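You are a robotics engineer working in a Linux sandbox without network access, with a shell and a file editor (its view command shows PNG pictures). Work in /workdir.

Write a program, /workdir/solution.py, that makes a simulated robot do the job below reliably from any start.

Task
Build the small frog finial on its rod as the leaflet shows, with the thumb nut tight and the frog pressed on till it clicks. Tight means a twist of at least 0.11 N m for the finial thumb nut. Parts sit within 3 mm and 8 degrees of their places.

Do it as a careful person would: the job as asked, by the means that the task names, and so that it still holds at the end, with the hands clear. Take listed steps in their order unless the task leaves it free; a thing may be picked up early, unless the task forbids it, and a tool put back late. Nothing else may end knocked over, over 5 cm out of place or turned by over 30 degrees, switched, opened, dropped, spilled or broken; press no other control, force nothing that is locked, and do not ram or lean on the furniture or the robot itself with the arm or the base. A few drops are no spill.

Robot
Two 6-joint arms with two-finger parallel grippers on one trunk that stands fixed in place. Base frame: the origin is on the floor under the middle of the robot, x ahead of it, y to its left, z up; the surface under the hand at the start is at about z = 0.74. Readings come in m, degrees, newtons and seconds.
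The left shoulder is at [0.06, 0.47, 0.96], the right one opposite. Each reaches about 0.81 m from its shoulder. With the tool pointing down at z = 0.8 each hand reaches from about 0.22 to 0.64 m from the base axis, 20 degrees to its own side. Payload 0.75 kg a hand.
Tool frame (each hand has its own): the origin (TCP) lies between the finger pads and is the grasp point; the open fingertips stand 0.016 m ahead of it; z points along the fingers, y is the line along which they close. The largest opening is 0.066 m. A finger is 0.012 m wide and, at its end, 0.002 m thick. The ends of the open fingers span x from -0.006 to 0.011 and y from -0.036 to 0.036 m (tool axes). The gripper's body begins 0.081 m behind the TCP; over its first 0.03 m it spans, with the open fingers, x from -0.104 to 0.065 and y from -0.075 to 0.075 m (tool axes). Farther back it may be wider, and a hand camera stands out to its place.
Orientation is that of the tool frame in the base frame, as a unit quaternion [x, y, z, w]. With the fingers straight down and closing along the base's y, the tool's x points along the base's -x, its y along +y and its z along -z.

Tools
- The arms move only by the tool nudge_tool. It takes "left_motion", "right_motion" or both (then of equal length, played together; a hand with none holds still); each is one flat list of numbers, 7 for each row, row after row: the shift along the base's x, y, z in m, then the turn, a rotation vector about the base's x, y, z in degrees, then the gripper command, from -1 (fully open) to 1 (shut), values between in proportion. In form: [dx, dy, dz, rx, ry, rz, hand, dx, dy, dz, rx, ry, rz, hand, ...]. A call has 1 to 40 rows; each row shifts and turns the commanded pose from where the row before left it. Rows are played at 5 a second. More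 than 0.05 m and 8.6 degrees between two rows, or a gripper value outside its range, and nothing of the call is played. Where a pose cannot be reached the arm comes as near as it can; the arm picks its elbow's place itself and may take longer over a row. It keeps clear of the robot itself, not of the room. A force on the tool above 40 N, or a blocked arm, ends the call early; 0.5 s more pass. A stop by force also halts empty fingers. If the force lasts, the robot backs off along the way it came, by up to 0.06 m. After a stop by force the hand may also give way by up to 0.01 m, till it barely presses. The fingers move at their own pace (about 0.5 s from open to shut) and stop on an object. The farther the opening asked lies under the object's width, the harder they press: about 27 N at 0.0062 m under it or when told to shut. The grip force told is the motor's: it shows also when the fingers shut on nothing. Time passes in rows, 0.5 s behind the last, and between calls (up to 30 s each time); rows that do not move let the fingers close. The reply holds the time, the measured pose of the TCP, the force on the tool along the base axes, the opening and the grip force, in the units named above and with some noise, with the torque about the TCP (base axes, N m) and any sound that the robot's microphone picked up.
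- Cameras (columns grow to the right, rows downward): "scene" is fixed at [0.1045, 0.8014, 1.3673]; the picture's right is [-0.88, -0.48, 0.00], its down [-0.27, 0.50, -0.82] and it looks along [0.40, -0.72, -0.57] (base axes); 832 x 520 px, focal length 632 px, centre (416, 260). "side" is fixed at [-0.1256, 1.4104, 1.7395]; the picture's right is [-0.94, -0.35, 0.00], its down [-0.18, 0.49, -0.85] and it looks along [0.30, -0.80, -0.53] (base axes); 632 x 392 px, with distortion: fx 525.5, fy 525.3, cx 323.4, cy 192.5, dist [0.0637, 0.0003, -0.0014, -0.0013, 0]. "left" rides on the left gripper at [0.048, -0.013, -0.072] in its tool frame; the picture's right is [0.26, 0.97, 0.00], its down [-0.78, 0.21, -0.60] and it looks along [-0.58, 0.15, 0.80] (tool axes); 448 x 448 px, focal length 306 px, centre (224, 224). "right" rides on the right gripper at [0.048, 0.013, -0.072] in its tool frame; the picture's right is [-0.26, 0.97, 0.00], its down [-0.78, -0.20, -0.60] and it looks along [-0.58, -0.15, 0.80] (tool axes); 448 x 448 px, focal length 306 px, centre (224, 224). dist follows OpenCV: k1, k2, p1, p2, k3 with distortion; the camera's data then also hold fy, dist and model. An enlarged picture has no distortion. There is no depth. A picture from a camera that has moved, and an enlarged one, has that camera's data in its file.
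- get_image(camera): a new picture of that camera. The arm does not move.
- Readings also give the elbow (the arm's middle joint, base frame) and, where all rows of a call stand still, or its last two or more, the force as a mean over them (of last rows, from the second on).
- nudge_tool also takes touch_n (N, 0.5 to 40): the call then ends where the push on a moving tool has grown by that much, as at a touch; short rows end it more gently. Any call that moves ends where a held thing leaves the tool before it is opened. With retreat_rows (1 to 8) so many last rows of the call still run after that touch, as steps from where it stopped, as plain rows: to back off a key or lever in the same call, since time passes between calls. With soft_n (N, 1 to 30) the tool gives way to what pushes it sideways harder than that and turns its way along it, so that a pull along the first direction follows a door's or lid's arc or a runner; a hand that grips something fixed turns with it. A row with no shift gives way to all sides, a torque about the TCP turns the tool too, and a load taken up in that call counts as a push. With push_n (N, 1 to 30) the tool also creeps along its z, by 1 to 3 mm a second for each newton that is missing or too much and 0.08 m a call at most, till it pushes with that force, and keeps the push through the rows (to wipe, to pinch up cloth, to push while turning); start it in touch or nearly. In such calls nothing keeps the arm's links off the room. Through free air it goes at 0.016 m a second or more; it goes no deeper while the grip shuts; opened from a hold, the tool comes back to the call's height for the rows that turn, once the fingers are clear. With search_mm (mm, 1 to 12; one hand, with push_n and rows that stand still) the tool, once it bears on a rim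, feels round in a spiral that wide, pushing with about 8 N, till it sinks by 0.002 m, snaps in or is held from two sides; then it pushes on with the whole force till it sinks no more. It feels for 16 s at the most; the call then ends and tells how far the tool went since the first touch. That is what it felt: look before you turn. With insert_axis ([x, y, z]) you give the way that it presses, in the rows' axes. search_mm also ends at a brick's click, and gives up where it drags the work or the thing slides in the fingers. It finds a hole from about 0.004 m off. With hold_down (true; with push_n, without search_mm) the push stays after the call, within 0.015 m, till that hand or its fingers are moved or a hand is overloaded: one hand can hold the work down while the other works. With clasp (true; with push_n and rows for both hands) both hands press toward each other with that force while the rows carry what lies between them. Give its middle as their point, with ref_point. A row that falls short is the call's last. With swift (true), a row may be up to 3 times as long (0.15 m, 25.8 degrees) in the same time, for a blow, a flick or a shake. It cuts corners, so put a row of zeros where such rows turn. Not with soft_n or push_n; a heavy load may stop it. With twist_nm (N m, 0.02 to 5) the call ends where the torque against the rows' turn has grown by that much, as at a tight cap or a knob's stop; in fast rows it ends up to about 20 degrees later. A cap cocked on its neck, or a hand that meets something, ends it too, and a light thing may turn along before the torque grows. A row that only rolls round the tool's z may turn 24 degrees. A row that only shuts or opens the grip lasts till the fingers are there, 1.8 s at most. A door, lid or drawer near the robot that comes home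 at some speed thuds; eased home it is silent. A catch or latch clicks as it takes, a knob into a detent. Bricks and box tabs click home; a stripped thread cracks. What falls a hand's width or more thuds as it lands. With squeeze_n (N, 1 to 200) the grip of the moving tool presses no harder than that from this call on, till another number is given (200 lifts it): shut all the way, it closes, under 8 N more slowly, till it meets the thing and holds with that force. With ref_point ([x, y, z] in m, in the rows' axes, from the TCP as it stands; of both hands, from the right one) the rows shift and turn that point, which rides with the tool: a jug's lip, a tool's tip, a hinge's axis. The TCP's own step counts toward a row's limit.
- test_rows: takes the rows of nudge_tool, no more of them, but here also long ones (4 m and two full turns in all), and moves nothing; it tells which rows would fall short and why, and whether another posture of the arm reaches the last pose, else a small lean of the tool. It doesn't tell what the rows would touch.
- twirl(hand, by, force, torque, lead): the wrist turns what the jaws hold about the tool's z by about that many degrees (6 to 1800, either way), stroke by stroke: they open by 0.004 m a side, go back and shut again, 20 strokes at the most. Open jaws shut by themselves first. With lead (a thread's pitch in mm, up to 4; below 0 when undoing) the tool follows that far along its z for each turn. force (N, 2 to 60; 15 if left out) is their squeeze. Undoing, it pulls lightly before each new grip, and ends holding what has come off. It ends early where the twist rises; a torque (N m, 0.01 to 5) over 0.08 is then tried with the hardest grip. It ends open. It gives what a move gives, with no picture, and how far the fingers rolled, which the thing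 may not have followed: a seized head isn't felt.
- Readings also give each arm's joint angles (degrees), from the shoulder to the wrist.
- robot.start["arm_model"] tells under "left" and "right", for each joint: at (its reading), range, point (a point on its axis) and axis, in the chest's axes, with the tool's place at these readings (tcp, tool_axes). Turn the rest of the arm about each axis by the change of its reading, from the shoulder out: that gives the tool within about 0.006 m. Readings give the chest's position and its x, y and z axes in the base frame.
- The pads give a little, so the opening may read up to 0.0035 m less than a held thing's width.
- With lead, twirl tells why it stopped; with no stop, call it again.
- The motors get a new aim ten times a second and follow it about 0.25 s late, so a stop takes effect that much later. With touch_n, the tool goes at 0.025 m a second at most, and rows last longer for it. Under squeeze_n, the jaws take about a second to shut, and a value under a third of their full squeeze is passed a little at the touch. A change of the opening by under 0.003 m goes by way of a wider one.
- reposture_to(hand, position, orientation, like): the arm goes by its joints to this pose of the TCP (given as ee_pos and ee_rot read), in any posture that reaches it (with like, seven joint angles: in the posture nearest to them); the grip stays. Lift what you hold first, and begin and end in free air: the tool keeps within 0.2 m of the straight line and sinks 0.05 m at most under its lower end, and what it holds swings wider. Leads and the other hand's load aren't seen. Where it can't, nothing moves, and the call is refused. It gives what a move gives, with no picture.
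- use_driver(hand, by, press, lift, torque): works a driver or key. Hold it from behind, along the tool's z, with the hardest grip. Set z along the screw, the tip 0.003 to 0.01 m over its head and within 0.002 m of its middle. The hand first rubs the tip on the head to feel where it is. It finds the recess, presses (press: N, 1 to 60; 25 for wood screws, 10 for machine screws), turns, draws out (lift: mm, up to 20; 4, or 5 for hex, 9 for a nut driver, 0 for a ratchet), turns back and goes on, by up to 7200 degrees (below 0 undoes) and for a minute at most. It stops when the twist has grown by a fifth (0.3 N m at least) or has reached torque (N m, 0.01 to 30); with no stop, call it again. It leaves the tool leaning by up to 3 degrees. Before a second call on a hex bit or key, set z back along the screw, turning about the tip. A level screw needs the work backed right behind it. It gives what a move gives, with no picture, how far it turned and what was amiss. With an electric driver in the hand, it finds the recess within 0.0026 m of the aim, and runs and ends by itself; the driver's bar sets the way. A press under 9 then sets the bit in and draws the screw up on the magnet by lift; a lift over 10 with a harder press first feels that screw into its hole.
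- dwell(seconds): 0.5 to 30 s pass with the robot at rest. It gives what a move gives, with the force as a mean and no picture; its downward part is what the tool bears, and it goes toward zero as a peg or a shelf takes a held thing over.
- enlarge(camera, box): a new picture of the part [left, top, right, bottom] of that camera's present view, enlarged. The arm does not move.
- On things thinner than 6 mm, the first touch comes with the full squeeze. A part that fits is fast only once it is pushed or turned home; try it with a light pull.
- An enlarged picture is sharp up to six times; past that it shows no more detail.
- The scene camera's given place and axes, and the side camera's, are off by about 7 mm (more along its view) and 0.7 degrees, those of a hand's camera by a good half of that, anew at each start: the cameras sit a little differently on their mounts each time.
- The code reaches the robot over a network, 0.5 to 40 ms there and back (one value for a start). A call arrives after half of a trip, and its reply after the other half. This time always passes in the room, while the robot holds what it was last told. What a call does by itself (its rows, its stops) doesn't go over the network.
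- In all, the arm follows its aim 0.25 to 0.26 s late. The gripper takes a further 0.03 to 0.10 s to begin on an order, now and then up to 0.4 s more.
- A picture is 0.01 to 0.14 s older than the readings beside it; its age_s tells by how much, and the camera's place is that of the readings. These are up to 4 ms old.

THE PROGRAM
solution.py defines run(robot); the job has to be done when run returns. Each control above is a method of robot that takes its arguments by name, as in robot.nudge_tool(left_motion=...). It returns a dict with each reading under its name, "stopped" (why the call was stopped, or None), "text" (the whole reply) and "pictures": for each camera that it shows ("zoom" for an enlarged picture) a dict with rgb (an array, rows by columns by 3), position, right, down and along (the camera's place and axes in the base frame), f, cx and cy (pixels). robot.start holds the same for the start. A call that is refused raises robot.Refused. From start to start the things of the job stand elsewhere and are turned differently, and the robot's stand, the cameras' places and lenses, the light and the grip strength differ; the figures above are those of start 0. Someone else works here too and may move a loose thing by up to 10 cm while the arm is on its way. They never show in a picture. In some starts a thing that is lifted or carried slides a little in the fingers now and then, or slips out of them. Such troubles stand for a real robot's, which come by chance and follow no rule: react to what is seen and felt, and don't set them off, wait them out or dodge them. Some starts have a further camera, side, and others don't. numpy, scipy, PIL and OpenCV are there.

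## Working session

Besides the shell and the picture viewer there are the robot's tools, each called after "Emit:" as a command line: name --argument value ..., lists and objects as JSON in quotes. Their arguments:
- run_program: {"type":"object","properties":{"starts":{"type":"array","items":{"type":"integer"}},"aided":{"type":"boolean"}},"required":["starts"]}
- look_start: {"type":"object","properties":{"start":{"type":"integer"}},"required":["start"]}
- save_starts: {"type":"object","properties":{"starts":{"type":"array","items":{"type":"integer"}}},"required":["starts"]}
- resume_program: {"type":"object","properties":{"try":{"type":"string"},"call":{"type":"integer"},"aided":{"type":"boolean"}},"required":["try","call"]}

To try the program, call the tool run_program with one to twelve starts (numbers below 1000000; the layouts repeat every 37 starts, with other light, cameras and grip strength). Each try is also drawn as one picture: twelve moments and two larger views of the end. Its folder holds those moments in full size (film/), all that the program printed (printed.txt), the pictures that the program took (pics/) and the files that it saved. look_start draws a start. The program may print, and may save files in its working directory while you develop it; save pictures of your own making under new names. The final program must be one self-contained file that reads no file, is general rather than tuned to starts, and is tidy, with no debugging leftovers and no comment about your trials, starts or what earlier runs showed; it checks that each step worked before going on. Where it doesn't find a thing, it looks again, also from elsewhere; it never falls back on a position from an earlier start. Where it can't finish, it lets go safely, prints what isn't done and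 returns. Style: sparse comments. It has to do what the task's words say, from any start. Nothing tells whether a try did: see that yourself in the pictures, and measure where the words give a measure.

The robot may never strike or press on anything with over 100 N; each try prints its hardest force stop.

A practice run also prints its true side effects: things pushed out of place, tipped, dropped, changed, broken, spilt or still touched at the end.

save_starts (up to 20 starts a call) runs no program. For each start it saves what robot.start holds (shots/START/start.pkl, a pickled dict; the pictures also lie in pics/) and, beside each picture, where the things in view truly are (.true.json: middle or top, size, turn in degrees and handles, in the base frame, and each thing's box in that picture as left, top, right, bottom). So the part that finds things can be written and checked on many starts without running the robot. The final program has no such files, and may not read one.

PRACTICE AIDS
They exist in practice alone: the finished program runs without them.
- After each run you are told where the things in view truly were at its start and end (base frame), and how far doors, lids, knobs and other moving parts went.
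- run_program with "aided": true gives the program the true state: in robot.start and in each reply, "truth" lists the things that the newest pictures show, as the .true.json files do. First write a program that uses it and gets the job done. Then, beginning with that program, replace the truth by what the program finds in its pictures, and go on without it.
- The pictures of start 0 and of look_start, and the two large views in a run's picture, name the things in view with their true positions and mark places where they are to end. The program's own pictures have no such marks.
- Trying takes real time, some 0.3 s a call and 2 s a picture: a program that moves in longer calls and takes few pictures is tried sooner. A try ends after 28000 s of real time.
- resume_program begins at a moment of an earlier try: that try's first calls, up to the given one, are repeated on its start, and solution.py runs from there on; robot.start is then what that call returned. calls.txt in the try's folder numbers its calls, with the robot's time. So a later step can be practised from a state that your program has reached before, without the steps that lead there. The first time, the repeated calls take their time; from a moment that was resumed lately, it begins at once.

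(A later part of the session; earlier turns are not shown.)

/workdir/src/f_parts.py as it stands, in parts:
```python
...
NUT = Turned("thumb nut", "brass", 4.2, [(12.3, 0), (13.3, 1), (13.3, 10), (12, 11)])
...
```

Emit:
run_program --starts '[39,41,44,47,50,51]' --aided true

```text
start 39: the program ran to its end; ended at 1928 s after 981 calls; force stops 1, the hardest at 40 N; side effects: none; picture: runs/038_start39/film.png
truly, at the start (base frame, m): weighted finial foot middle [0.408, -0.09, 0.841], turned 176.0 degrees; plinth disc middle [0.469, -0.284, 0.755], turned -108.0 degrees; waisted spool middle [0.656, 0.126, 0.764], turned -136.0 degrees; bead ring middle [0.525, 0.239, 0.754], turned -98.0 degrees; flared cup middle [0.531, -0.04, 0.757], turned -100.0 degrees; finial ball middle [0.614, -0.051, 0.774], turned -145.0 degrees; neck collar middle [0.463, -0.2, 0.756], turned -87.0 degrees; lily pad middle [0.402, 0.066, 0.753], turned 13.0 degrees; finial thumb nut middle [0.527, -0.209, 0.754], turned 78.0 degrees; little frog middle [0.566, -0.318, 0.768], turned 125.0 degrees; finial project board middle [0.515, -0.032, 0.744], turned -90.0 degrees
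truly, at the end (base frame, m): weighted finial foot middle [0.408, -0.093, 0.841], turned 172.0 degrees; plinth disc middle [0.408, -0.093, 0.775], turned 153.0 degrees; waisted spool middle [0.408, -0.094, 0.796], turned 125.0 degrees; bead ring middle [0.408, -0.094, 0.816], turned -45.0 degrees; flared cup middle [0.408, -0.094, 0.829], turned -87.0 degrees; finial ball middle [0.408, -0.094, 0.862], turned 165.0 degrees; neck collar middle [0.408, -0.093, 0.894], turned -168.0 degrees; lily pad middle [0.408, -0.093, 0.916], turned 4.0 degrees; finial thumb nut middle [0.408, -0.093, 0.906], turned 171.0 degrees; little frog middle [0.407, -0.094, 0.941], turned -43.0 degrees
  seek frog 128 true 128
  seek waisted spool 90 true 90
  seek finial ball 84 true 83
  seek thumb nut 89 true 90
  seek neck collar 180 true 180
  seek plinth disc 180 true 180
--- tumbled
  seek waisted spool 90 true 90
  seek finial ball 84 true 83
  seek thumb nut 89 true 90
  seek frog 128 true 128
--- set out
Attempt 1 with the plinth disc: the plinth disc is not seen where it was.
  seek plinth disc 180 true 180
  seek plinth disc 0 true 0
plinth disc rise 0.3 true tilt 0
  seek waisted spool 0 true 180
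waisted spool rise -0.9 true tilt 180
bead ring rise -0.8 true tilt 0
flared cup rise -0.9 true tilt 0
  seek finial ball 0 true 0
finial ball rise -0.6 true tilt 0
neck collar rise 3.1 true tilt 180
  seek thumb nut 0 true 0
thumb nut rise -0.2 true tilt 0
lily pad rise -0.6 true tilt 0
  seek frog 0 true 0
frog rise 0.8 true tilt 0
The finial is built, with the thumb nut tight and the frog clicked on.
calls 759 time 1928.5 cpu 198 real 2417

start 41: the program ran to its end; ended at 2077 s after 1025 calls; force stops 0; side effects: none; picture: runs/038_start41/film.png
truly, at the start (base frame, m): weighted finial foot middle [0.354, 0.006, 0.841], turned -85.0 degrees; plinth disc middle [0.49, 0.021, 0.755], turned 146.0 degrees; waisted spool middle [0.536, 0.154, 0.764], turned -158.0 degrees; bead ring middle [0.564, 0.292, 0.754], turned -81.0 degrees; flared cup middle [0.335, -0.208, 0.757], turned 126.0 degrees; finial ball middle [0.426, 0.277, 0.774], turned -99.0 degrees; neck collar middle [0.444, 0.114, 0.756], turned -167.0 degrees; lily pad middle [0.313, 0.212, 0.753], turned -100.0 degrees; finial thumb nut middle [0.302, 0.1, 0.754], turned -62.0 degrees; little frog middle [0.623, 0.028, 0.768], turned -112.0 degrees; finial project board middle [0.47, 0.065, 0.744], turned -90.0 degrees; finial leaflet middle [0.77, 0.069, 0.873], turned -90.0 degrees
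truly, at the end (base frame, m): weighted finial foot middle [0.352, 0.006, 0.841], turned -89.0 degrees; plinth disc middle [0.352, 0.005, 0.775], turned -11.0 degrees; waisted spool middle [0.351, 0.006, 0.796], turned 179.0 degrees; bead ring middle [0.352, 0.006, 0.816], turned -124.0 degrees; flared cup middle [0.352, 0.006, 0.829], turned 135.0 degrees; finial ball middle [0.352, 0.006, 0.862], turned -135.0 degrees; neck collar middle [0.352, 0.006, 0.894], turned 171.0 degrees; lily pad middle [0.352, 0.006, 0.916], turned -95.0 degrees; finial thumb nut middle [0.352, 0.006, 0.906], turned -139.0 degrees; little frog middle [0.351, 0.007, 0.941], turned -148.0 degrees
frog tumble TROUBLE no free way was found for the left arm
  seek waisted spool 89 true 90
  seek finial ball 84 true 83
thumb nut tumble TROUBLE the thumb nut is not in the hand
  seek plinth disc 180 true 180
  seek lily pad 180 true 180
--- tumbled
  seek waisted spool 89 true 90
  seek finial ball 84 true 83
--- set out
Attempt 1 with the plinth disc: the plinth disc is not seen where it was.
  seek plinth disc 180 true 180
  seek plinth disc 0 true 0
plinth disc rise 0.0 true tilt 0
Attempt 1 with the waisted spool: the waisted spool is not in the hand.
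  seek waisted spool 0 true 0
waisted spool rise -1.0 true tilt 0
bead ring rise -0.7 true tilt 0
Attempt 1 with the flared cup: the flared cup is not in the hand.
  seek flared cup 0 true 0
flared cup rise 0.1 true tilt 0
  seek finial ball 0 true 0
finial ball rise -0.0 true tilt 0
neck collar rise -0.1 true tilt 0
thumb nut rise -0.1 true tilt 0
Attempt 1 with the lily pad: the lily pad is not seen where it was.
  seek lily pad 180 true 180
  seek lily pad 0 true 0
lily pad rise -0.8 true tilt 0
Attempt 1 with the frog: the frog is not in the hand.
  seek frog 0 true 0
frog rise -0.0 true tilt 0
The finial is built, with the thumb nut tight and the frog clicked on.
calls 771 time 2076.7 cpu 199 real 2396

start 44: the program ran to its end; ended at 6290 s after 4801 calls; force stops 0; side effects: none; picture: runs/038_start44/film.png
truly, at the start (base frame, m): weighted finial foot middle [0.562, 0.062, 0.841], turned -111.0 degrees; plinth disc middle [0.358, -0.013, 0.755], turned 120.0 degrees; waisted spool middle [0.445, -0.055, 0.764], turned 61.0 degrees; bead ring middle [0.566, 0.345, 0.754], turned 95.0 degrees; flared cup middle [0.485, -0.271, 0.757], turned 84.0 degrees; finial ball middle [0.602, 0.183, 0.774], turned 26.0 degrees; neck collar middle [0.5, -0.167, 0.756], turned -60.0 degrees; lily pad middle [0.429, 0.082, 0.753], turned 161.0 degrees; finial thumb nut middle [0.511, 0.307, 0.754], turned -101.0 degrees; little frog middle [0.568, -0.205, 0.768], turned 0.0 degrees; finial project board middle [0.47, 0.065, 0.744], turned -90.0 degrees
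truly, at the end (base frame, m): weighted finial foot middle [0.542, 0.049, 0.841], turned -136.0 degrees; plinth disc middle [0.542, 0.049, 0.775], turned -84.0 degrees; waisted spool middle [0.542, 0.049, 0.796], turned -142.0 degrees; bead ring middle [0.542, 0.05, 0.816], turned -2.0 degrees; flared cup middle [0.542, 0.049, 0.829], turned 110.0 degrees; finial ball middle [0.542, 0.049, 0.862], turned -14.0 degrees; neck collar middle [0.542, 0.049, 0.894], turned -95.0 degrees; lily pad middle [0.415, 0.253, 0.753], turned -93.0 degrees; finial thumb nut middle [0.542, 0.049, 0.906], turned 104.0 degrees; little frog middle [0.425, -0.167, 0.762], turned 27.0 degrees
  seek frog 128 true 128
  seek waisted spool 90 true 90
  seek finial ball 0 true 180
  seek thumb nut 90 true 90
  seek lily pad 180 true 180
  seek plinth disc 180 true 180
--- tumbled
  seek waisted spool 90 true 90
  seek thumb nut 90 true 90
  seek frog 128 true 128
--- set out
plinth disc rise 3.3 true tilt 180
  seek waisted spool 90 true 90
  seek waisted spool 0 true 180
waisted spool rise -0.6 true tilt 180
bead ring rise -0.8 true tilt 0
flared cup rise 0.2 true tilt 0
finial ball rise -1.2 true tilt 180
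neck collar rise -0.6 true tilt 0
  seek thumb nut 0 true 180
Attempt 1 with the thumb nut: the thumb nut does not get tight.
Attempt 2 with the thumb nut: the thumb nut does not get tight.
Attempt 3 with the thumb nut: the thumb nut does not get tight.
Attempt 4 with the thumb nut: the thumb nut does not get tight.
Attempt 5 with the thumb nut: the thumb nut does not get tight.
Attempt 6 with the thumb nut: the thumb nut does not get tight.
Attempt 7 with the thumb nut: the thumb nut does not get tight.
Attempt 8 with the thumb nut: the thumb nut does not get tight.
Attempt 9 with the thumb nut: the thumb nut does not get tight.
Gave up: the thumb nut could not be fitted.
Not done: thumb nut, lily pad, frog.
calls 4264 time 6289.9 cpu 336 real 8908

start 47: the program ran to its end; ended at 1319 s after 443 calls; force stops 0; side effects: none; picture: runs/038_start47/film.png
truly, at the start (base frame, m): weighted finial foot middle [0.319, -0.122, 0.841], turned -93.0 degrees; plinth disc middle [0.296, -0.331, 0.755], turned 21.0 degrees; waisted spool middle [0.459, 0.227, 0.764], turned 127.0 degrees; bead ring middle [0.441, -0.154, 0.754], turned 145.0 degrees; flared cup middle [0.575, -0.276, 0.757], turned 172.0 degrees; finial ball middle [0.424, -0.015, 0.774], turned 11.0 degrees; neck collar middle [0.314, -0.228, 0.756], turned 175.0 degrees; lily pad middle [0.313, -0.004, 0.753], turned 30.0 degrees; finial thumb nut middle [0.371, 0.067, 0.754], turned -179.0 degrees; little frog middle [0.54, -0.168, 0.768], turned -166.0 degrees; finial project board middle [0.42, -0.085, 0.744], turned -90.0 degrees; finial leaflet middle [0.715, -0.071, 0.873], turned -91.0 degrees
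truly, at the end (base frame, m): weighted finial foot middle [0.319, -0.122, 0.841], turned -92.0 degrees; plinth disc middle [0.453, 0.063, 0.755], turned -144.0 degrees; waisted spool middle [0.403, 0.212, 0.771], turned 120.0 degrees; bead ring middle [0.441, -0.154, 0.754], turned 145.0 degrees; flared cup middle [0.449, -0.285, 0.757], turned -96.0 degrees; finial ball middle [0.411, -0.386, 0.775], turned -120.0 degrees; neck collar middle [0.314, -0.228, 0.756], turned 175.0 degrees; lily pad middle [0.313, -0.004, 0.753], turned 30.0 degrees; finial thumb nut middle [0.411, -0.042, 0.763], turned -180.0 degrees; little frog middle [0.447, -0.441, 0.76], turned -38.0 degrees
  seek frog None true 101
  seek waisted spool 90 true 90
  seek finial ball 35 true 83
  seek thumb nut 90 true 90
  seek plinth disc 180 true 180
  seek flared cup 180 true 180
--- tumbled
  seek waisted spool 90 true 90
  seek finial ball 62 true 83
  seek thumb nut 90 true 90
  seek frog None true 101
  seek frog None true 101
  seek frog None true 101
  seek frog None true 101
Gave up: not found: frog.
Not done: plinth disc, waisted spool, bead ring, flared cup, finial ball, neck collar, thumb nut, lily pad, frog.
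calls 289 time 1318.9 cpu 258 real 1445

start 50: the program ran to its end; ended at 6073 s after 4650 calls; force stops 0; side effects: none; picture: runs/038_start50/film.png
truly, at the start (base frame, m): weighted finial foot middle [0.359, 0.123, 0.841], turned 179.0 degrees; plinth disc middle [0.317, 0.021, 0.755], turned -103.0 degrees; waisted spool middle [0.56, 0.414, 0.764], turned 65.0 degrees; bead ring middle [0.299, 0.325, 0.754], turned 138.0 degrees; flared cup middle [0.342, -0.186, 0.757], turned -101.0 degrees; finial ball middle [0.427, 0.359, 0.774], turned 28.0 degrees; neck collar middle [0.31, -0.122, 0.756], turned 54.0 degrees; lily pad middle [0.395, 0.246, 0.753], turned -56.0 degrees; finial thumb nut middle [0.6, 0.127, 0.754], turned -4.0 degrees; little frog middle [0.537, 0.07, 0.768], turned -166.0 degrees; finial project board middle [0.46, 0.129, 0.744], turned -91.0 degrees
truly, at the end (base frame, m): weighted finial foot middle [0.353, 0.127, 0.841], turned 178.0 degrees; plinth disc middle [0.354, 0.127, 0.775], turned -90.0 degrees; waisted spool middle [0.353, 0.128, 0.796], turned -88.0 degrees; bead ring middle [0.353, 0.128, 0.816], turned 130.0 degrees; flared cup middle [0.353, 0.128, 0.829], turned -98.0 degrees; finial ball middle [0.353, 0.127, 0.862], turned -3.0 degrees; neck collar middle [0.353, 0.127, 0.894], turned -111.0 degrees; lily pad middle [0.394, 0.247, 0.753], turned -56.0 degrees; finial thumb nut middle [0.353, 0.128, 0.906], turned 65.0 degrees; little frog middle [0.444, -0.055, 0.762], turned 60.0 degrees
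  seek frog 128 true 128
  seek waisted spool 90 true 90
  seek finial ball 83 true 83
  seek thumb nut 90 true 90
  seek neck collar 180 true 180
  seek flared cup 180 true 180
--- tumbled
  seek waisted spool 90 true 90
  seek finial ball 83 true 83
  seek thumb nut 90 true 90
  seek frog 128 true 128
--- set out
plinth disc rise 0.4 true tilt 0
  seek waisted spool 0 true 180
waisted spool rise -0.6 true tilt 180
bead ring rise -0.2 true tilt 0
Attempt 1 with the flared cup: the flared cup is not seen where it was.
  seek flared cup 180 true 180
Attempt 2 with the flared cup: the flared cup is not in the hand.
  seek flared cup 180 true 180
  seek flared cup 0 true 0
flared cup rise -5.3 true tilt 0
Attempt 1 with the finial ball: the finial ball is not seen in the hand as it was gripped.
  seek finial ball 84 true 83
  seek finial ball 0 true 0
finial ball rise 0.1 true tilt 0
neck collar rise 4.0 true tilt 180
  seek thumb nut 0 true 180
Attempt 1 with the thumb nut: the thumb nut does not get tight.
Attempt 2 with the thumb nut: the thumb nut does not get tight.
Attempt 3 with the thumb nut: the thumb nut does not get tight.
Attempt 4 with the thumb nut: the thumb nut does not get tight.
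Attempt 5 with the thumb nut: the thumb nut does not get tight.
Attempt 6 with the thumb nut: the thumb nut does not get tight.
Attempt 7 with the thumb nut: the thumb nut does not get tight.
Attempt 8 with the thumb nut: the thumb nut does not get tight.
Attempt 9 with the thumb nut: the thumb nut does not get tight.
Gave up: the thumb nut could not be fitted.
Not done: thumb nut, lily pad, frog.
calls 4053 time 6072.8 cpu 396 real 9156

start 51: the program ran to its end; ended at 2373 s after 1219 calls; force stops 0; side effects: none; picture: runs/038_start51/film.png
truly, at the start (base frame, m): weighted finial foot middle [0.576, -0.13, 0.841], turned -169.0 degrees; plinth disc middle [0.319, -0.383, 0.755], turned -31.0 degrees; waisted spool middle [0.409, 0.141, 0.764], turned 6.0 degrees; bead ring middle [0.519, 0.24, 0.754], turned -137.0 degrees; flared cup middle [0.371, -0.251, 0.757], turned -99.0 degrees; finial ball middle [0.314, -0.11, 0.774], turned 47.0 degrees; neck collar middle [0.552, 0.025, 0.756], turned -155.0 degrees; lily pad middle [0.459, -0.003, 0.753], turned 52.0 degrees; finial thumb nut middle [0.457, -0.268, 0.754], turned 136.0 degrees; little frog middle [0.607, -0.31, 0.768], turned 33.0 degrees; finial project board middle [0.47, -0.085, 0.744], turned -90.0 degrees
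truly, at the end (base frame, m): weighted finial foot middle [0.576, -0.129, 0.841], turned -176.0 degrees; plinth disc middle [0.575, -0.129, 0.775], turned 110.0 degrees; waisted spool middle [0.576, -0.129, 0.796], turned 63.0 degrees; bead ring middle [0.575, -0.129, 0.816], turned 154.0 degrees; flared cup middle [0.575, -0.129, 0.829], turned -72.0 degrees; finial ball middle [0.575, -0.128, 0.862], turned 180.0 degrees; neck collar middle [0.576, -0.128, 0.894], turned 119.0 degrees; lily pad middle [0.576, -0.129, 0.916], turned 36.0 degrees; finial thumb nut middle [0.576, -0.129, 0.906], turned -84.0 degrees; little frog middle [0.575, -0.129, 0.941], turned -55.0 degrees
  seek frog 87 true 82
  seek waisted spool 90 true 90
  seek finial ball 33 true 70
  seek thumb nut 90 true 90
  seek flared cup 180 true 180
  seek neck collar 180 true 180
--- tumbled
  seek waisted spool 90 true 90
  seek thumb nut 90 true 90
  seek frog 84 true 82
--- set out
plinth disc rise -0.6 true tilt 0
  seek waisted spool 0 true 180
waisted spool rise -0.5 true tilt 180
bead ring rise -0.6 true tilt 0
Attempt 1 with the flared cup: the flared cup is not seen where it was.
  seek flared cup 180 true 180
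  seek flared cup 0 true 0
flared cup rise -0.1 true tilt 0
Attempt 1 with the finial ball: the finial ball is not seen where it was.
  seek finial ball 46 true 70
  seek finial ball 0 true 0
finial ball rise -0.6 true tilt 0
Attempt 1 with the neck collar: the neck collar is not seen where it was.
  seek neck collar 180 true 180
  seek neck collar 0 true 0
neck collar rise -0.7 true tilt 0
  seek thumb nut 0 true 0
thumb nut rise -0.4 true tilt 0
lily pad rise -0.6 true tilt 0
  seek frog 0 true 0
frog rise 0.5 true tilt 0
The finial is built, with the thumb nut tight and the frog clicked on.
calls 944 time 2373.1 cpu 241 real 2883
```

```bash
cd /workdir
for s in 39 41 44 47 50 51; do echo == $s; grep -E "any_pose" runs/038_start$s/log.txt | cut -c1-230; done; grep -A45 "mount thumb nut" runs/038_start50/log.txt | grep -A40 "let_go 0.949" | head -40 | cut -c1-150
```

```text
== 39
  37   133.7    any_pose frog [  40. -320.  749.] [17, 18, 19] (array([  63.1, -316.3,  773.8]), 128) [(128.13, -142.99, 0.74, 0.57), (127.69, -142.97, 0.74, 0.57), (127.64, -142.97, 0.74, 0.57), (127.72, -142.97, 0.73, 0.57)]
  66   224.7    any_pose waisted spool [  0.  84. 749.] [24, 25, 26] (array([ -1.4, 101.8, 770.8]), 90) [(89.91, -89.62, 0.75, 0.83), (90.12, 90.41, 0.75, 0.83), (89.92, -89.58, 0.75, 0.83), (89.88, -89.58, 0.75, 0.83)]
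  92   310.2    any_pose finial ball [ 84. -48. 749.] [31, 32, 33] (array([106.2, -21.8, 772.7]), 84) [(96.36, 59.54, 0.76, 1.06), (83.88, -120.43, 0.76, 1.06), (96.29, 59.54, 0.76, 1.06), (84.27, -120.35, 0.75, 1.06)]
 125   402.3    any_pose thumb nut [  44. -100.  749.] [38, 39, 40] (array([ 43.7, -92.4, 762.4]), 89) [(89.33, -91.03, 0.84, 0.65), (89.33, -91.02, 0.84, 0.65), (90.41, 88.91, 0.84, 0.65), (90.43, 88.9, 0.84, 0.65)]
 149   471.0    any_pose neck collar [ 128. -248.  749.] [45, 46, 47] (array([ 127.3, -247.9,  763. ]), 180) [(180.0, -2.86, 0.77, 0.7), (15.45, -112.82, 0.47, 0.59), (165.16, 126.86, 0.4, 0.63), (160.46, 147.07, 0.41, 0.57)]
 176   558.2    any_pose plinth disc [ -56. -244.  749.] [52, 53, 54] (array([ -58.5, -243.8,  761. ]), 180) [(180.0, -13.19, 0.74, 0.93), (0.0, -165.96, 0.32, 0.89), (11.1, -78.66, 0.37, 0.65), (11.65, -75.52, 0.36, 0.64)]
 193   644.5    any_pose waisted spool [ 92. -44. 749.] [67, 68, 69] None [(145.19, 82.84, 0.36, 1.27), (139.19, 81.83, 0.34, 1.25), (37.75, -103.25, 0.32, 1.26), (33.99, -100.86, 0.3, 1.27)]
 197   671.0    any_pose waisted spool [  0.  88. 749.] [70, 71, 72] (array([ -1.4, 101.4, 770.5]), 90) [(90.11, 90.41, 0.73, 0.82), (90.02, -89.6, 0.73, 0.82), (90.06, -89.58, 0.72, 0.82), (90.07, 90.42, 0.72, 0.82)]
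 202   695.6    any_pose finial ball [ 92. -44. 749.] [73, 74, 75] (array([106.3, -21.7, 772.8]), 84) [(96.08, 59.52, 0.74, 1.09), (96.11, 59.52, 0.73, 1.09), (84.33, -120.35, 0.72, 1.08), (84.54, -120.19, 0.71, 1.08)]
 205   717.9    any_pose thumb nut [ 44. -96. 749.] [76, 77, 78] (array([ 43.7, -92.4, 762.4]), 89) [(89.39, -90.92, 0.84, 0.64), (90.35, 88.77, 0.84, 0.64), (89.47, -91.03, 0.84, 0.64), (90.33, 88.85, 0.84, 0.64)]
 208   745.4    any_pose frog [  48. -320.  749.] [79, 80, 81] (array([  63.2, -316.1,  773.6]), 128) [(127.61, -142.83, 0.76, 0.57), (127.49, -142.79, 0.75, 0.57), (127.5, -142.79, 0.75, 0.57), (127.52, -142.82, 0.75, 0.57)]
 234   868.4    any_pose plinth disc [ -60. -244.  749.] [97, 98, 99] (array([ -58.5, -243.8,  761. ]), 180) [(180.0, 34.54, 0.74, 0.92), (0.0, -144.98, 0.31, 0.87), (11.12, -86.63, 0.37, 0.63), (10.89, -31.52, 0.36, 0.63)]
 261   953.4    any_pose plinth disc [ -60. -244.  749.] [105, 106, 107] (array([ -58.7, -241.9,  749. ]), 0) [(0.0, 120.55, 0.86, 0.89), (180.0, -159.12, 0.33, 0.89), (17.19, -84.89, 0.27, 0.65), (16.49, -65.64, 0.27, 0.64)]
 305  1069.3    any_pose waisted spool [  -8. -256.  749.] [118, 119, 120] (array([   5.7, -254. ,  749. ]), 0) [(180.0, 44.82, 0.73, 1.07), (0.0, -138.17, 0.73, 1.07), (163.34, 77.69, 0.26, 0.78), (162.51, -93.85, 0.32, 0.71)]
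 409  1315.8    any_pose finial ball [  -8. -256.  749.] [146, 147, 148] (array([   0.3, -254.4,  749. ]), 0) [(0.0, 76.04, 0.76, 1.03), (180.0, -135.98, 0.76, 1.03), (140.72, -104.92, 0.66, 0.83), (58.37, 110.08, 0.61, 0.84)]
 475  1464.1    any_pose thumb nut [  -4. -256.  749.] [165, 166, 167] (array([   0.2, -256.7,  749. ]), 0) [(0.0, 63.43, 0.84, 0.86), (180.0, -108.28, 0.84, 0.86)]
 735  1873.5    any_pose frog [ -12. -288.  749.] [213, 214, 215] (array([  -2.8, -287. ,  749. ]), 0) [(0.0, 0.31, 0.72, 0.54), (104.71, 13.1, 0.35, 0.36), (107.8, 14.3, 0.32, 0.37), (131.15, -149.99, 0.24, 0.33)]
== 41
  46   154.5    any_pose waisted spool [ -4. 288. 749.] [17, 18, 19] (array([-15.1, 273.3, 770.6]), 89) [(90.5, -119.85, 0.72, 0.99), (89.54, 60.12, 0.72, 0.99), (89.56, 60.15, 0.72, 0.99), (90.52, -119.86, 0.72, 0.99)]
  71   233.4    any_pose finial ball [  0. 204. 749.] [24, 25, 26] (array([ 19.4, 226. , 772.4]), 84) [(96.5, 63.06, 0.63, 0.92), (96.24, 63.07, 0.63, 0.92), (83.95, -116.9, 0.62, 0.92), (92.04, -119.93, 0.52, 0.83)]
 112   350.0    any_pose plinth disc [ 32. -92. 749.] [33, 34, 35] (array([ 31.5, -91.6, 761. ]), 180) [(180.0, 56.56, 0.72, 0.92), (0.0, -140.99, 0.38, 0.87), (10.46, 47.32, 0.36, 0.61), (11.47, 4.57, 0.29, 0.6)]
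 137   432.9    any_pose lily pad [-132.  240.  749.] [40, 41, 42] (array([-130.3,  235.9,  758. ]), 180) [(180.0, 175.62, 0.67, 0.6), (0.0, 46.25, 0.48, 0.61), (16.4, -51.07, 0.28, 0.15), (163.06, 132.92, 0.27, 0.16)]
 155   531.6    any_pose waisted spool [ -8. 288. 749.] [55, 56, 57] (array([-15. , 273.3, 770.6]), 89) [(90.67, -119.78, 0.71, 1.06), (90.68, -119.73, 0.71, 1.06), (89.4, 60.24, 0.71, 1.06), (89.38, 60.23, 0.71, 1.06)]
 159   565.9    any_pose finial ball [  8. 204. 749.] [58, 59, 60] (array([ 19.3, 226.1, 772.6]), 84) [(96.21, 63.12, 0.63, 0.93), (96.51, 63.27, 0.62, 0.93), (83.93, -116.74, 0.61, 0.93), (91.55, -118.57, 0.51, 0.85)]
 188   691.4    any_pose plinth disc [ 32. -92. 749.] [77, 78, 79] (array([ 31.5, -91.5, 761. ]), 180) [(180.0, 62.54, 0.74, 0.93), (0.0, -136.02, 0.39, 0.88), (9.6, 51.75, 0.4, 0.61), (11.07, 11.13, 0.31, 0.62)]
 215   773.6    any_pose plinth disc [ -20. -248.  749.] [85, 86, 87] (array([ -20. , -246.8,  749. ]), 0) [(0.0, 143.3, 0.78, 0.88), (180.0, 156.96, 0.31, 0.87), (17.0, -39.29, 0.24, 0.62), (14.87, 12.56, 0.23, 0.6)]
 270   955.7    any_pose waisted spool [ -8. 292. 749.] [108, 109, 110] (array([ -8.9, 292.8, 749. ]), 0) [(180.0, 177.0, 0.71, 1.21), (0.0, -0.55, 0.72, 1.21), (163.38, -89.44, 0.23, 0.87), (17.39, 91.12, 0.23, 0.86)]
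 347  1171.9    any_pose flared cup [-136. -276.  749.] [138, 139, 140] (array([-135.7, -274.9,  749. ]), 0) [(0.0, 156.45, 0.8, 0.6), (169.05, 106.18, 0.37, 0.56), (169.07, 106.07, 0.37, 0.56), (169.07, 105.81, 0.37, 0.56)]
 394  1298.2    any_pose finial ball [-12. 304. 749.] [152, 153, 154] (array([ -5.2, 305.2, 749. ]), 0) [(180.0, -159.06, 0.61, 1.0), (0.0, 17.82, 0.6, 1.0), (143.23, -120.51, 0.54, 0.81), (142.06, -128.02, 0.53, 0.81)]
 654  1752.5    any_pose lily pad [-128.  236.  749.] [210, 211, 212] (array([-130.3,  235.8,  758. ]), 180) [(180.0, -174.6, 0.67, 0.63), (0.0, 46.54, 0.46, 0.64), (16.5, -50.19, 0.29, 0.17), (17.52, -42.39, 0.27, 0.19)]
 677  1828.9    any_pose lily pad [ -4. 192. 749.] [218, 219, 220] (array([ -4.9, 189.3, 749. ]), 0) [(0.0, 71.27, 0.74, 0.66), (180.0, -21.35, 0.44, 0.65), (17.7, 46.07, 0.22, 0.3), (161.3, -156.09, 0.2, 0.31)]
 742  2011.3    any_pose frog [-56. 104. 749.] [244, 245, 246] (array([-53.8, 100.6, 749. ]), 0) [(0.0, -46.2, 0.66, 0.42), (129.54, 133.33, 0.26, 0.23), (128.71, 132.22, 0.27, 0.21), (131.23, 151.78, 0.25, 0.22)]
== 44
  37   136.6    any_pose frog [ -52. -236.  749.] [17, 18, 19] (array([ -35.5, -242.7,  773.8]), 128) [(128.43, 130.15, 0.78, 0.57), (128.43, 130.12, 0.78, 0.57), (128.42, 130.19, 0.78, 0.57), (128.43, 130.15, 0.78, 0.57)]
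  61   219.3    any_pose waisted spool [ 68. -96. 749.] [24, 25, 26] (array([ 45. , -98.4, 770.8]), 90) [(89.86, 0.37, 0.87, 1.08), (89.85, 0.38, 0.87, 1.08), (90.18, -179.63, 0.87, 1.08), (90.2, -179.63, 0.87, 1.08)]
  84   304.4    any_pose finial ball [-16. 100. 749.] [31, 32, 33] (array([ 59.6, 125. , 749. ]), 0) [(0.0, -76.3, 0.67, 1.15), (180.0, 125.79, 0.66, 1.15), (144.95, -75.59, 0.71, 0.94), (142.5, -48.84, 0.65, 0.97)]
 109   386.0    any_pose thumb nut [  0. 304. 749.] [38, 39, 40] (array([-10.1, 309.3, 762.5]), 90) [(89.87, -60.59, 0.81, 0.64), (89.99, -60.37, 0.81, 0.64), (89.91, 119.46, 0.81, 0.64), (89.85, 119.17, 0.81, 0.64)]
 134   463.6    any_pose lily pad [-60. 192. 749.] [45, 46, 47] (array([-54.5, 188.5, 758. ]), 180) [(180.0, 131.41, 0.79, 0.78), (0.0, 37.9, 0.53, 0.78), (161.21, 109.64, 0.27, 0.36), (20.6, -67.92, 0.26, 0.33)]
 160   553.3    any_pose plinth disc [-88. -16. 749.] [52, 53, 54] (array([-88.6, -16.1, 761. ]), 180) [(180.0, 149.81, 0.71, 0.9), (0.0, 140.96, 0.38, 0.86), (165.84, -128.14, 0.29, 0.71), (12.68, -36.22, 0.36, 0.63)]
 177   643.8    any_pose waisted spool [  60. -100.  749.] [67, 68, 69] (array([ 45.1, -98.4, 771.1]), 90) [(90.04, 179.98, 0.78, 1.04), (90.0, -0.02, 0.78, 1.05), (90.02, 179.99, 0.78, 1.04), (90.02, -0.02, 0.78, 1.04)]
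 181   676.5    any_pose thumb nut [ -4. 308. 749.] [70, 71, 72] (array([ -4.9, 299.9, 762.7]), 90) [(89.83, 119.61, 0.81, 0.65), (90.07, -60.43, 0.81, 0.65), (89.76, 119.54, 0.8, 0.65), (89.54, 119.04, 0.81, 0.65)]
 185   709.4    any_pose frog [ -44. -232.  749.] [73, 74, 75] (array([ -35.5, -242.7,  773.8]), 128) [(128.29, 130.2, 0.77, 0.56), (128.32, 130.2, 0.77, 0.56), (128.29, 130.2, 0.77, 0.56), (128.35, 130.18, 0.77, 0.56)]
 233   847.8    any_pose waisted spool [-28. -44. 749.] [87, 88, 89] (array([-55.4, -51.8, 770.7]), 90) [(90.07, -179.92, 0.84, 1.06), (89.97, 0.09, 0.84, 1.06), (90.06, -179.92, 0.84, 1.06), (90.08, -179.92, 0.84, 1.06)]
 259   930.1    any_pose waisted spool [-20. -88. 749.] [94, 95, 96] (array([-15.6, -92.7, 749. ]), 0) [(0.0, -113.67, 0.74, 0.99), (180.0, 49.27, 0.74, 0.99), (161.72, 139.06, 0.33, 0.7), (19.26, -40.35, 0.31, 0.68)]
 423  1299.3    any_pose thumb nut [ -8. 304. 749.] [137, 138, 139] (array([ -8.7, 304.7, 749. ]), 0) [(180.0, 98.93, 0.83, 1.18), (0.0, -41.71, 0.83, 1.18)]
== 47
  40   144.2    any_pose frog [  20. -356.  740.] [17, 18, 19] None [(118.05, -174.43, 0.27, 0.32), (97.46, 68.58, 0.28, 0.29), (104.25, 65.79, 0.26, 0.3), (121.27, -172.77, 0.27, 0.3)]
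  44   174.2    any_pose frog [ 192. -144.  740.] [20, 21, 22] None [(154.6, -49.54, 0.23, 0.46), (166.04, -83.05, 0.19, 0.49), (80.16, -134.05, 0.19, 0.47), (163.81, -50.84, 0.19, 0.46)]
  66   253.9    any_pose waisted spool [-20. 300. 749.] [27, 28, 29] (array([-30.1, 289. , 770.8]), 90) [(90.09, -149.82, 0.79, 1.08), (89.93, 30.19, 0.79, 1.08), (89.98, 30.17, 0.78, 1.08), (90.09, -149.83, 0.79, 1.08)]
  92   345.2    any_pose finial ball [ -16. -300.  749.] [34, 35, 36] (array([  -1.7, -288. ,  754.8]), 35) [(144.9, 62.28, 0.53, 0.76), (144.5, 60.22, 0.54, 0.75), (144.22, 59.65, 0.53, 0.75), (36.55, -120.95, 0.53, 0.75)]
 118   427.0    any_pose thumb nut [ -8.  40. 749.] [41, 42, 43] (array([ -8.7,  48.8, 762.4]), 90) [(90.03, 89.81, 0.83, 0.63), (90.02, 89.9, 0.83, 0.63), (90.01, 89.92, 0.83, 0.63), (90.01, 89.92, 0.83, 0.63)]
 146   517.3    any_pose plinth disc [ 36. 148. 749.] [48, 49, 50] (array([ 32.9, 147.9, 761. ]), 180) [(180.0, 117.21, 0.65, 0.91), (0.0, 124.58, 0.37, 0.87), (11.63, -100.56, 0.33, 0.61), (12.93, -45.96, 0.31, 0.59)]
 169   596.8    any_pose flared cup [  28. -200.  749.] [55, 56, 57] (array([  28.9, -199.7,  765. ]), 180) [(180.0, 167.23, 0.67, 0.83), (167.07, 99.53, 0.41, 0.7), (0.0, -57.84, 0.37, 0.69), (161.53, 78.22, 0.31, 0.57)]
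 186   691.5    any_pose waisted spool [ -12. -300.  749.] [70, 71, 72] None [(156.08, 45.25, 0.23, 1.06), (31.68, -137.15, 0.28, 1.01), (148.28, 42.6, 0.27, 1.01), (148.44, 43.0, 0.27, 1.01)]
 190   722.8    any_pose waisted spool [-16. 296. 749.] [73, 74, 75] (array([-30.2, 289. , 770.8]), 90) [(90.24, -149.83, 0.78, 1.07), (90.23, -149.83, 0.78, 1.07), (89.82, 30.17, 0.78, 1.07), (89.82, 30.17, 0.78, 1.07)]
 194   756.7    any_pose finial ball [  -8. -300.  749.] [76, 77, 78] (array([   6.1, -284. ,  763.2]), 62) [(118.41, 49.12, 0.56, 0.75), (118.62, 49.0, 0.55, 0.75), (144.43, 61.05, 0.54, 0.76), (144.84, 62.07, 0.54, 0.76)]
 199   788.7    any_pose thumb nut [ -8.  44. 749.] [79, 80, 81] (array([ -8.7,  48.7, 762.4]), 90) [(90.05, 90.13, 0.83, 0.62), (90.04, 89.95, 0.83, 0.62), (90.04, 90.06, 0.82, 0.62), (90.02, 90.02, 0.82, 0.62)]
 205   822.9    any_pose frog [  24. -352.  740.] [82, 83, 84] None [(104.51, 60.62, 0.28, 0.39), (103.29, 63.34, 0.29, 0.38), (104.58, 63.01, 0.28, 0.38), (117.8, 175.84, 0.26, 0.39)]
 209   854.3    any_pose frog [ 192. -128.  740.] [85, 86, 87] None [(153.16, -55.57, 0.23, 0.46), (151.84, -54.36, 0.23, 0.46), (80.47, -146.77, 0.21, 0.43), (164.67, -64.73, 0.17, 0.46)]
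 212   881.2    any_pose frog [192. -36. 740.] [88, 89, 90] None [(120.98, 105.76, 0.16, -0.15), (120.18, 110.2, 0.16, -0.16), (108.46, -129.2, 0.15, -0.15), (123.55, 93.94, 0.15, -0.16)]
 229   976.1    any_pose frog [  16. -352.  740.] [103, 104, 105] None [(88.35, 66.84, 0.29, 0.33), (118.34, 178.26, 0.27, 0.33), (116.92, -177.59, 0.26, 0.32), (118.56, 176.97, 0.23, 0.34)]
 246  1077.4    any_pose frog [  24. -352.  740.] [118, 119, 120] None [(89.17, 68.65, 0.29, 0.33), (102.3, 58.46, 0.27, 0.34), (114.74, 177.51, 0.26, 0.33), (91.71, 66.15, 0.28, 0.32)]
 250  1106.9    any_pose frog [ 192. -128.  740.] [121, 122, 123] None [(158.38, -73.62, 0.21, 0.45), (170.58, -98.43, 0.19, 0.47), (154.94, -44.27, 0.21, 0.44), (164.63, -13.8, 0.18, 0.46)]
 253  1137.5    any_pose frog [192. -36. 740.] [124, 125, 126] None [(127.23, -122.67, 0.21, -0.2), (124.51, -109.03, 0.21, -0.2), (120.5, 105.68, 0.16, -0.15), (123.95, 93.45, 0.14, -0.13)]
 270  1237.8    any_pose frog [  16. -352.  740.] [139, 140, 141] None [(92.8, 65.16, 0.29, 0.34), (114.92, -178.68, 0.29, 0.32), (105.21, 63.1, 0.25, 0.34), (104.08, 65.37, 0.25, 0.33)]
== 50
  44   154.3    any_pose frog [ -20. -176.  749.] [17, 18, 19] (array([   1.1, -190.2,  773.8]), 128) [(128.16, 163.07, 0.78, 0.54), (128.18, 163.13, 0.78, 0.54), (128.17, 163.1, 0.78, 0.54), (128.19, 163.11, 0.78, 0.54)]
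  65   220.4    any_pose waisted spool [ -4.  36. 749.] [24, 25, 26] (array([  4.3,  47.5, 770.9]), 90) [(90.48, 61.13, 0.74, 0.68), (90.48, 61.15, 0.74, 0.68), (89.65, -118.83, 0.74, 0.68), (89.63, -118.83, 0.74, 0.68)]
  90   301.3    any_pose finial ball [-12. 304. 749.] [31, 32, 33] (array([-22.4, 327.4, 772.3]), 83) [(96.81, 117.26, 0.68, 0.96), (96.2, 117.44, 0.68, 0.96), (84.23, -62.38, 0.68, 0.95), (85.45, -62.38, 0.66, 0.95)]
 118   397.2    any_pose thumb nut [  0. 148. 749.] [38, 39, 40] (array([  0.6, 152.4, 762.4]), 90) [(89.87, -150.89, 0.85, 0.6), (90.06, 29.29, 0.85, 0.6), (89.85, -150.73, 0.85, 0.6), (90.05, 29.27, 0.85, 0.6)]
 141   474.4    any_pose neck collar [   8. -304.  749.] [45, 46, 47] (array([   4.3, -305.1,  763. ]), 180) [(180.0, -36.39, 0.76, 0.74), (164.76, 173.93, 0.41, 0.7), (164.32, -174.5, 0.39, 0.7), (160.46, 138.79, 0.44, 0.65)]
 161   546.9    any_pose flared cup [-124. -256.  749.] [52, 53, 54] (array([-117.6, -251.6,  765. ]), 180) [(180.0, -150.92, 0.7, 0.74), (12.07, -13.93, 0.41, 0.66), (9.29, 10.97, 0.36, 0.63), (8.14, -47.24, 0.34, 0.64)]
 179   640.5    any_pose waisted spool [ -4.  32. 749.] [67, 68, 69] (array([  4.3,  47.4, 770.8]), 90) [(90.44, 61.1, 0.79, 0.69), (89.6, -118.91, 0.78, 0.69), (90.43, 61.09, 0.79, 0.69), (89.59, -118.93, 0.78, 0.69)]
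 183   673.1    any_pose finial ball [-12. 304. 749.] [70, 71, 72] (array([-22.4, 327.4, 772.4]), 83) [(96.72, 117.19, 0.68, 0.96), (96.19, 117.34, 0.68, 0.96), (84.03, -62.62, 0.67, 0.95), (90.98, -63.73, 0.59, 0.91)]
 187   705.9    any_pose thumb nut [  0. 152. 749.] [73, 74, 75] (array([  0.7, 152.5, 762.4]), 90) [(90.26, 29.09, 0.86, 0.6), (90.22, 29.1, 0.85, 0.6), (90.25, 29.05, 0.85, 0.6), (90.2, 29.06, 0.85, 0.6)]
 191   737.8    any_pose frog [ -12. -188.  749.] [76, 77, 78] (array([   1.2, -190.1,  773.9]), 128) [(128.33, 163.3, 0.76, 0.54), (128.41, 163.32, 0.76, 0.54), (128.29, 163.26, 0.76, 0.54), (128.31, 163.28, 0.76, 0.54)]
 242   871.4    any_pose waisted spool [ 40. -84. 749.] [90, 91, 92] (array([ 45.6, -91.9, 749. ]), 0) [(0.0, 66.43, 0.71, 0.96), (180.0, -117.59, 0.71, 0.96), (16.79, 74.82, 0.28, 0.62), (164.31, -12.51, 0.24, 0.64)]
 307  1070.1    any_pose flared cup [-120. -252.  749.] [118, 119, 120] (array([-117.6, -251.6,  765. ]), 180) [(180.0, -107.39, 0.7, 0.73), (12.75, -18.46, 0.41, 0.63), (8.26, -43.63, 0.35, 0.62), (0.0, -36.03, 0.37, 0.54)]
 339  1193.2    any_pose flared cup [-112. -256.  749.] [136, 137, 138] (array([-118.3, -253.7,  765. ]), 180) [(180.0, -112.72, 0.71, 0.7), (7.1, -45.89, 0.36, 0.6), (0.0, -31.36, 0.4, 0.53), (17.93, -148.62, 0.36, 0.41)]
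 365  1274.8    any_pose flared cup [-124. -304.  749.] [144, 145, 146] (array([-125.2, -305.5,  749. ]), 0) [(0.0, 94.41, 0.88, 0.62), (168.28, 114.99, 0.4, 0.58), (168.22, 115.36, 0.4, 0.58), (180.0, -169.34, 0.39, 0.5)]
 433  1458.5    any_pose finial ball [-20. 304. 749.] [167, 168, 169] (array([-26.2, 327.2, 772.8]), 84) [(95.84, 117.57, 0.67, 0.96), (96.67, 117.36, 0.67, 0.96), (84.19, -62.48, 0.67, 0.96), (91.25, -63.62, 0.58, 0.92)]
 456  1536.4    any_pose finial ball [-16. 300. 749.] [175, 176, 177] (array([-11.1, 299.8, 749. ]), 0) [(180.0, 125.32, 0.72, 1.03), (0.0, -53.71, 0.72, 1.03), (140.04, -137.28, 0.6, 0.84), (140.15, -137.2, 0.6, 0.84)]
 536  1730.6    any_pose thumb nut [ -8. 300. 749.] [197, 198, 199] (array([ -7.2, 300.4, 749. ]), 0) [(0.0, -74.4, 0.84, 1.15), (180.0, 163.06, 0.84, 1.15)]
== 51
  37   130.1    any_pose frog [ -20. -304.  749.] [17, 18, 19] (array([ -16.4, -289.5,  768.3]), 87) [(87.05, -60.39, 0.43, 0.41), (87.22, -58.45, 0.4, 0.39), (89.88, -61.05, 0.37, 0.4), (86.75, -72.93, 0.3, 0.33)]
  60   212.1    any_pose waisted spool [ 12. 208. 749.] [24, 25, 26] (array([  3.4, 196.5, 770.8]), 90) [(90.07, -151.26, 0.83, 1.15), (89.98, 28.73, 0.83, 1.15), (90.09, -151.28, 0.83, 1.15), (89.94, 28.7, 0.82, 1.15)]
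  83   292.5    any_pose finial ball [ -12. -116.  749.] [31, 32, 33] (array([  -6.1, -123.4,  754.5]), 33) [(146.98, -98.95, 0.52, 0.74), (36.52, 71.92, 0.52, 0.74), (144.16, -107.59, 0.52, 0.74), (43.2, 118.88, 0.5, 0.75)]
 107   364.0    any_pose thumb nut [  8.   0. 749.] [38, 39, 40] (array([ 12. ,  -0.9, 762.4]), 90) [(90.39, 0.23, 0.83, 0.39), (90.41, 0.23, 0.82, 0.39), (90.53, 0.3, 0.83, 0.39), (90.49, 0.13, 0.82, 0.39)]
 130   444.0    any_pose flared cup [ -96. -188.  749.] [45, 46, 47] (array([ -92. , -189.2,  765. ]), 180) [(180.0, -137.81, 0.71, 0.57), (11.79, -28.29, 0.39, 0.48), (0.0, -66.14, 0.36, 0.39), (163.12, -70.41, 0.38, 0.32)]
 156   533.8    any_pose neck collar [  96. -256.  749.] [52, 53, 54] (array([  92. , -256.4,  763. ]), 180) [(180.0, 36.18, 0.74, 0.76), (160.0, 112.0, 0.41, 0.67), (160.78, 118.7, 0.41, 0.67), (159.34, 105.83, 0.41, 0.67)]
 174   633.6    any_pose waisted spool [ 20. 204. 749.] [67, 68, 69] (array([  3.4, 196.5, 770.8]), 90) [(90.16, -151.28, 0.79, 1.09), (90.15, -151.3, 0.79, 1.09), (89.88, 28.71, 0.79, 1.09), (90.14, -151.28, 0.79, 1.09)]
 178   660.2    any_pose thumb nut [ 12.   0. 749.] [70, 71, 72] (array([ 12. ,  -0.9, 762.3]), 90) [(90.43, 0.23, 0.84, 0.4), (90.61, 0.23, 0.84, 0.4), (90.43, 0.18, 0.83, 0.41), (90.52, 0.2, 0.83, 0.41)]
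 182   693.3    any_pose frog [ -12. -300.  749.] [73, 74, 75] (array([ -16.1, -289.3,  767.2]), 84) [(84.09, -60.94, 0.46, 0.43), (87.33, -60.7, 0.45, 0.42), (87.62, -61.27, 0.43, 0.42), (86.51, -73.65, 0.31, 0.34)]
 235   840.5    any_pose waisted spool [-20. 208. 749.] [88, 89, 90] (array([ -5.9, 198.7, 749. ]), 0) [(0.0, -34.79, 0.72, 0.87), (180.0, 134.3, 0.72, 0.87), (165.02, 63.79, 0.34, 0.64), (164.38, 67.28, 0.33, 0.63)]
 334  1121.9    any_pose flared cup [ -92. -188.  749.] [124, 125, 126] (array([ -92. , -189.2,  765. ]), 180) [(180.0, -111.27, 0.71, 0.57), (9.6, 1.06, 0.36, 0.48), (0.0, -68.05, 0.37, 0.4), (163.04, -67.58, 0.37, 0.33)]
 359  1207.4    any_pose flared cup [ -96. -192.  749.] [132, 133, 134] (array([ -97.5, -191.9,  749. ]), 0) [(0.0, -164.18, 0.85, 0.55), (168.45, 97.9, 0.39, 0.53), (168.44, 98.15, 0.39, 0.53), (168.42, 97.75, 0.4, 0.53)]
 406  1362.5    any_pose finial ball [  -4. -112.  749.] [155, 156, 157] (array([   4.7, -125.8,  758.1]), 46) [(46.31, 118.84, 0.54, 0.75), (146.25, -99.37, 0.54, 0.74), (144.14, -107.1, 0.53, 0.74), (36.96, 71.28, 0.53, 0.74)]
 431  1435.5    any_pose finial ball [ -16. -160.  749.] [163, 164, 165] (array([ -10. , -158.4,  749. ]), 0) [(180.0, -178.66, 0.69, 0.95), (0.0, -14.75, 0.69, 0.95), (53.76, 23.92, 0.62, 0.75), (47.54, 26.21, 0.62, 0.75)]
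 474  1579.5    any_pose neck collar [  96. -256.  749.] [185, 186, 187] (array([  92. , -256.4,  763. ]), 180) [(180.0, 40.12, 0.74, 0.75), (160.95, 115.92, 0.4, 0.65), (161.46, 118.37, 0.4, 0.66), (161.55, 122.41, 0.39, 0.66)]
 503  1667.6    any_pose neck collar [  -8. -148.  749.] [193, 194, 195] (array([  -7. , -145.8,  749. ]), 0) [(0.0, 28.23, 0.8, 0.55), (169.1, 155.17, 0.42, 0.56), (169.19, 154.47, 0.42, 0.56), (169.08, 153.65, 0.42, 0.56)]
 546  1775.0    any_pose thumb nut [  -4. -208.  749.] [206, 207, 208] (array([   0. , -208.7,  749. ]), 0) [(180.0, -51.65, 0.83, 0.32), (0.0, 90.88, 0.83, 0.32)]
 920  2311.3    any_pose frog [ -20. -304.  749.] [266, 267, 268] (array([  -7.5, -305.8,  749. ]), 0) [(0.0, -132.07, 0.67, 0.5), (128.32, -164.0, 0.29, 0.28), (128.64, -157.34, 0.28, 0.29), (125.92, -154.5, 0.28, 0.28)]
```

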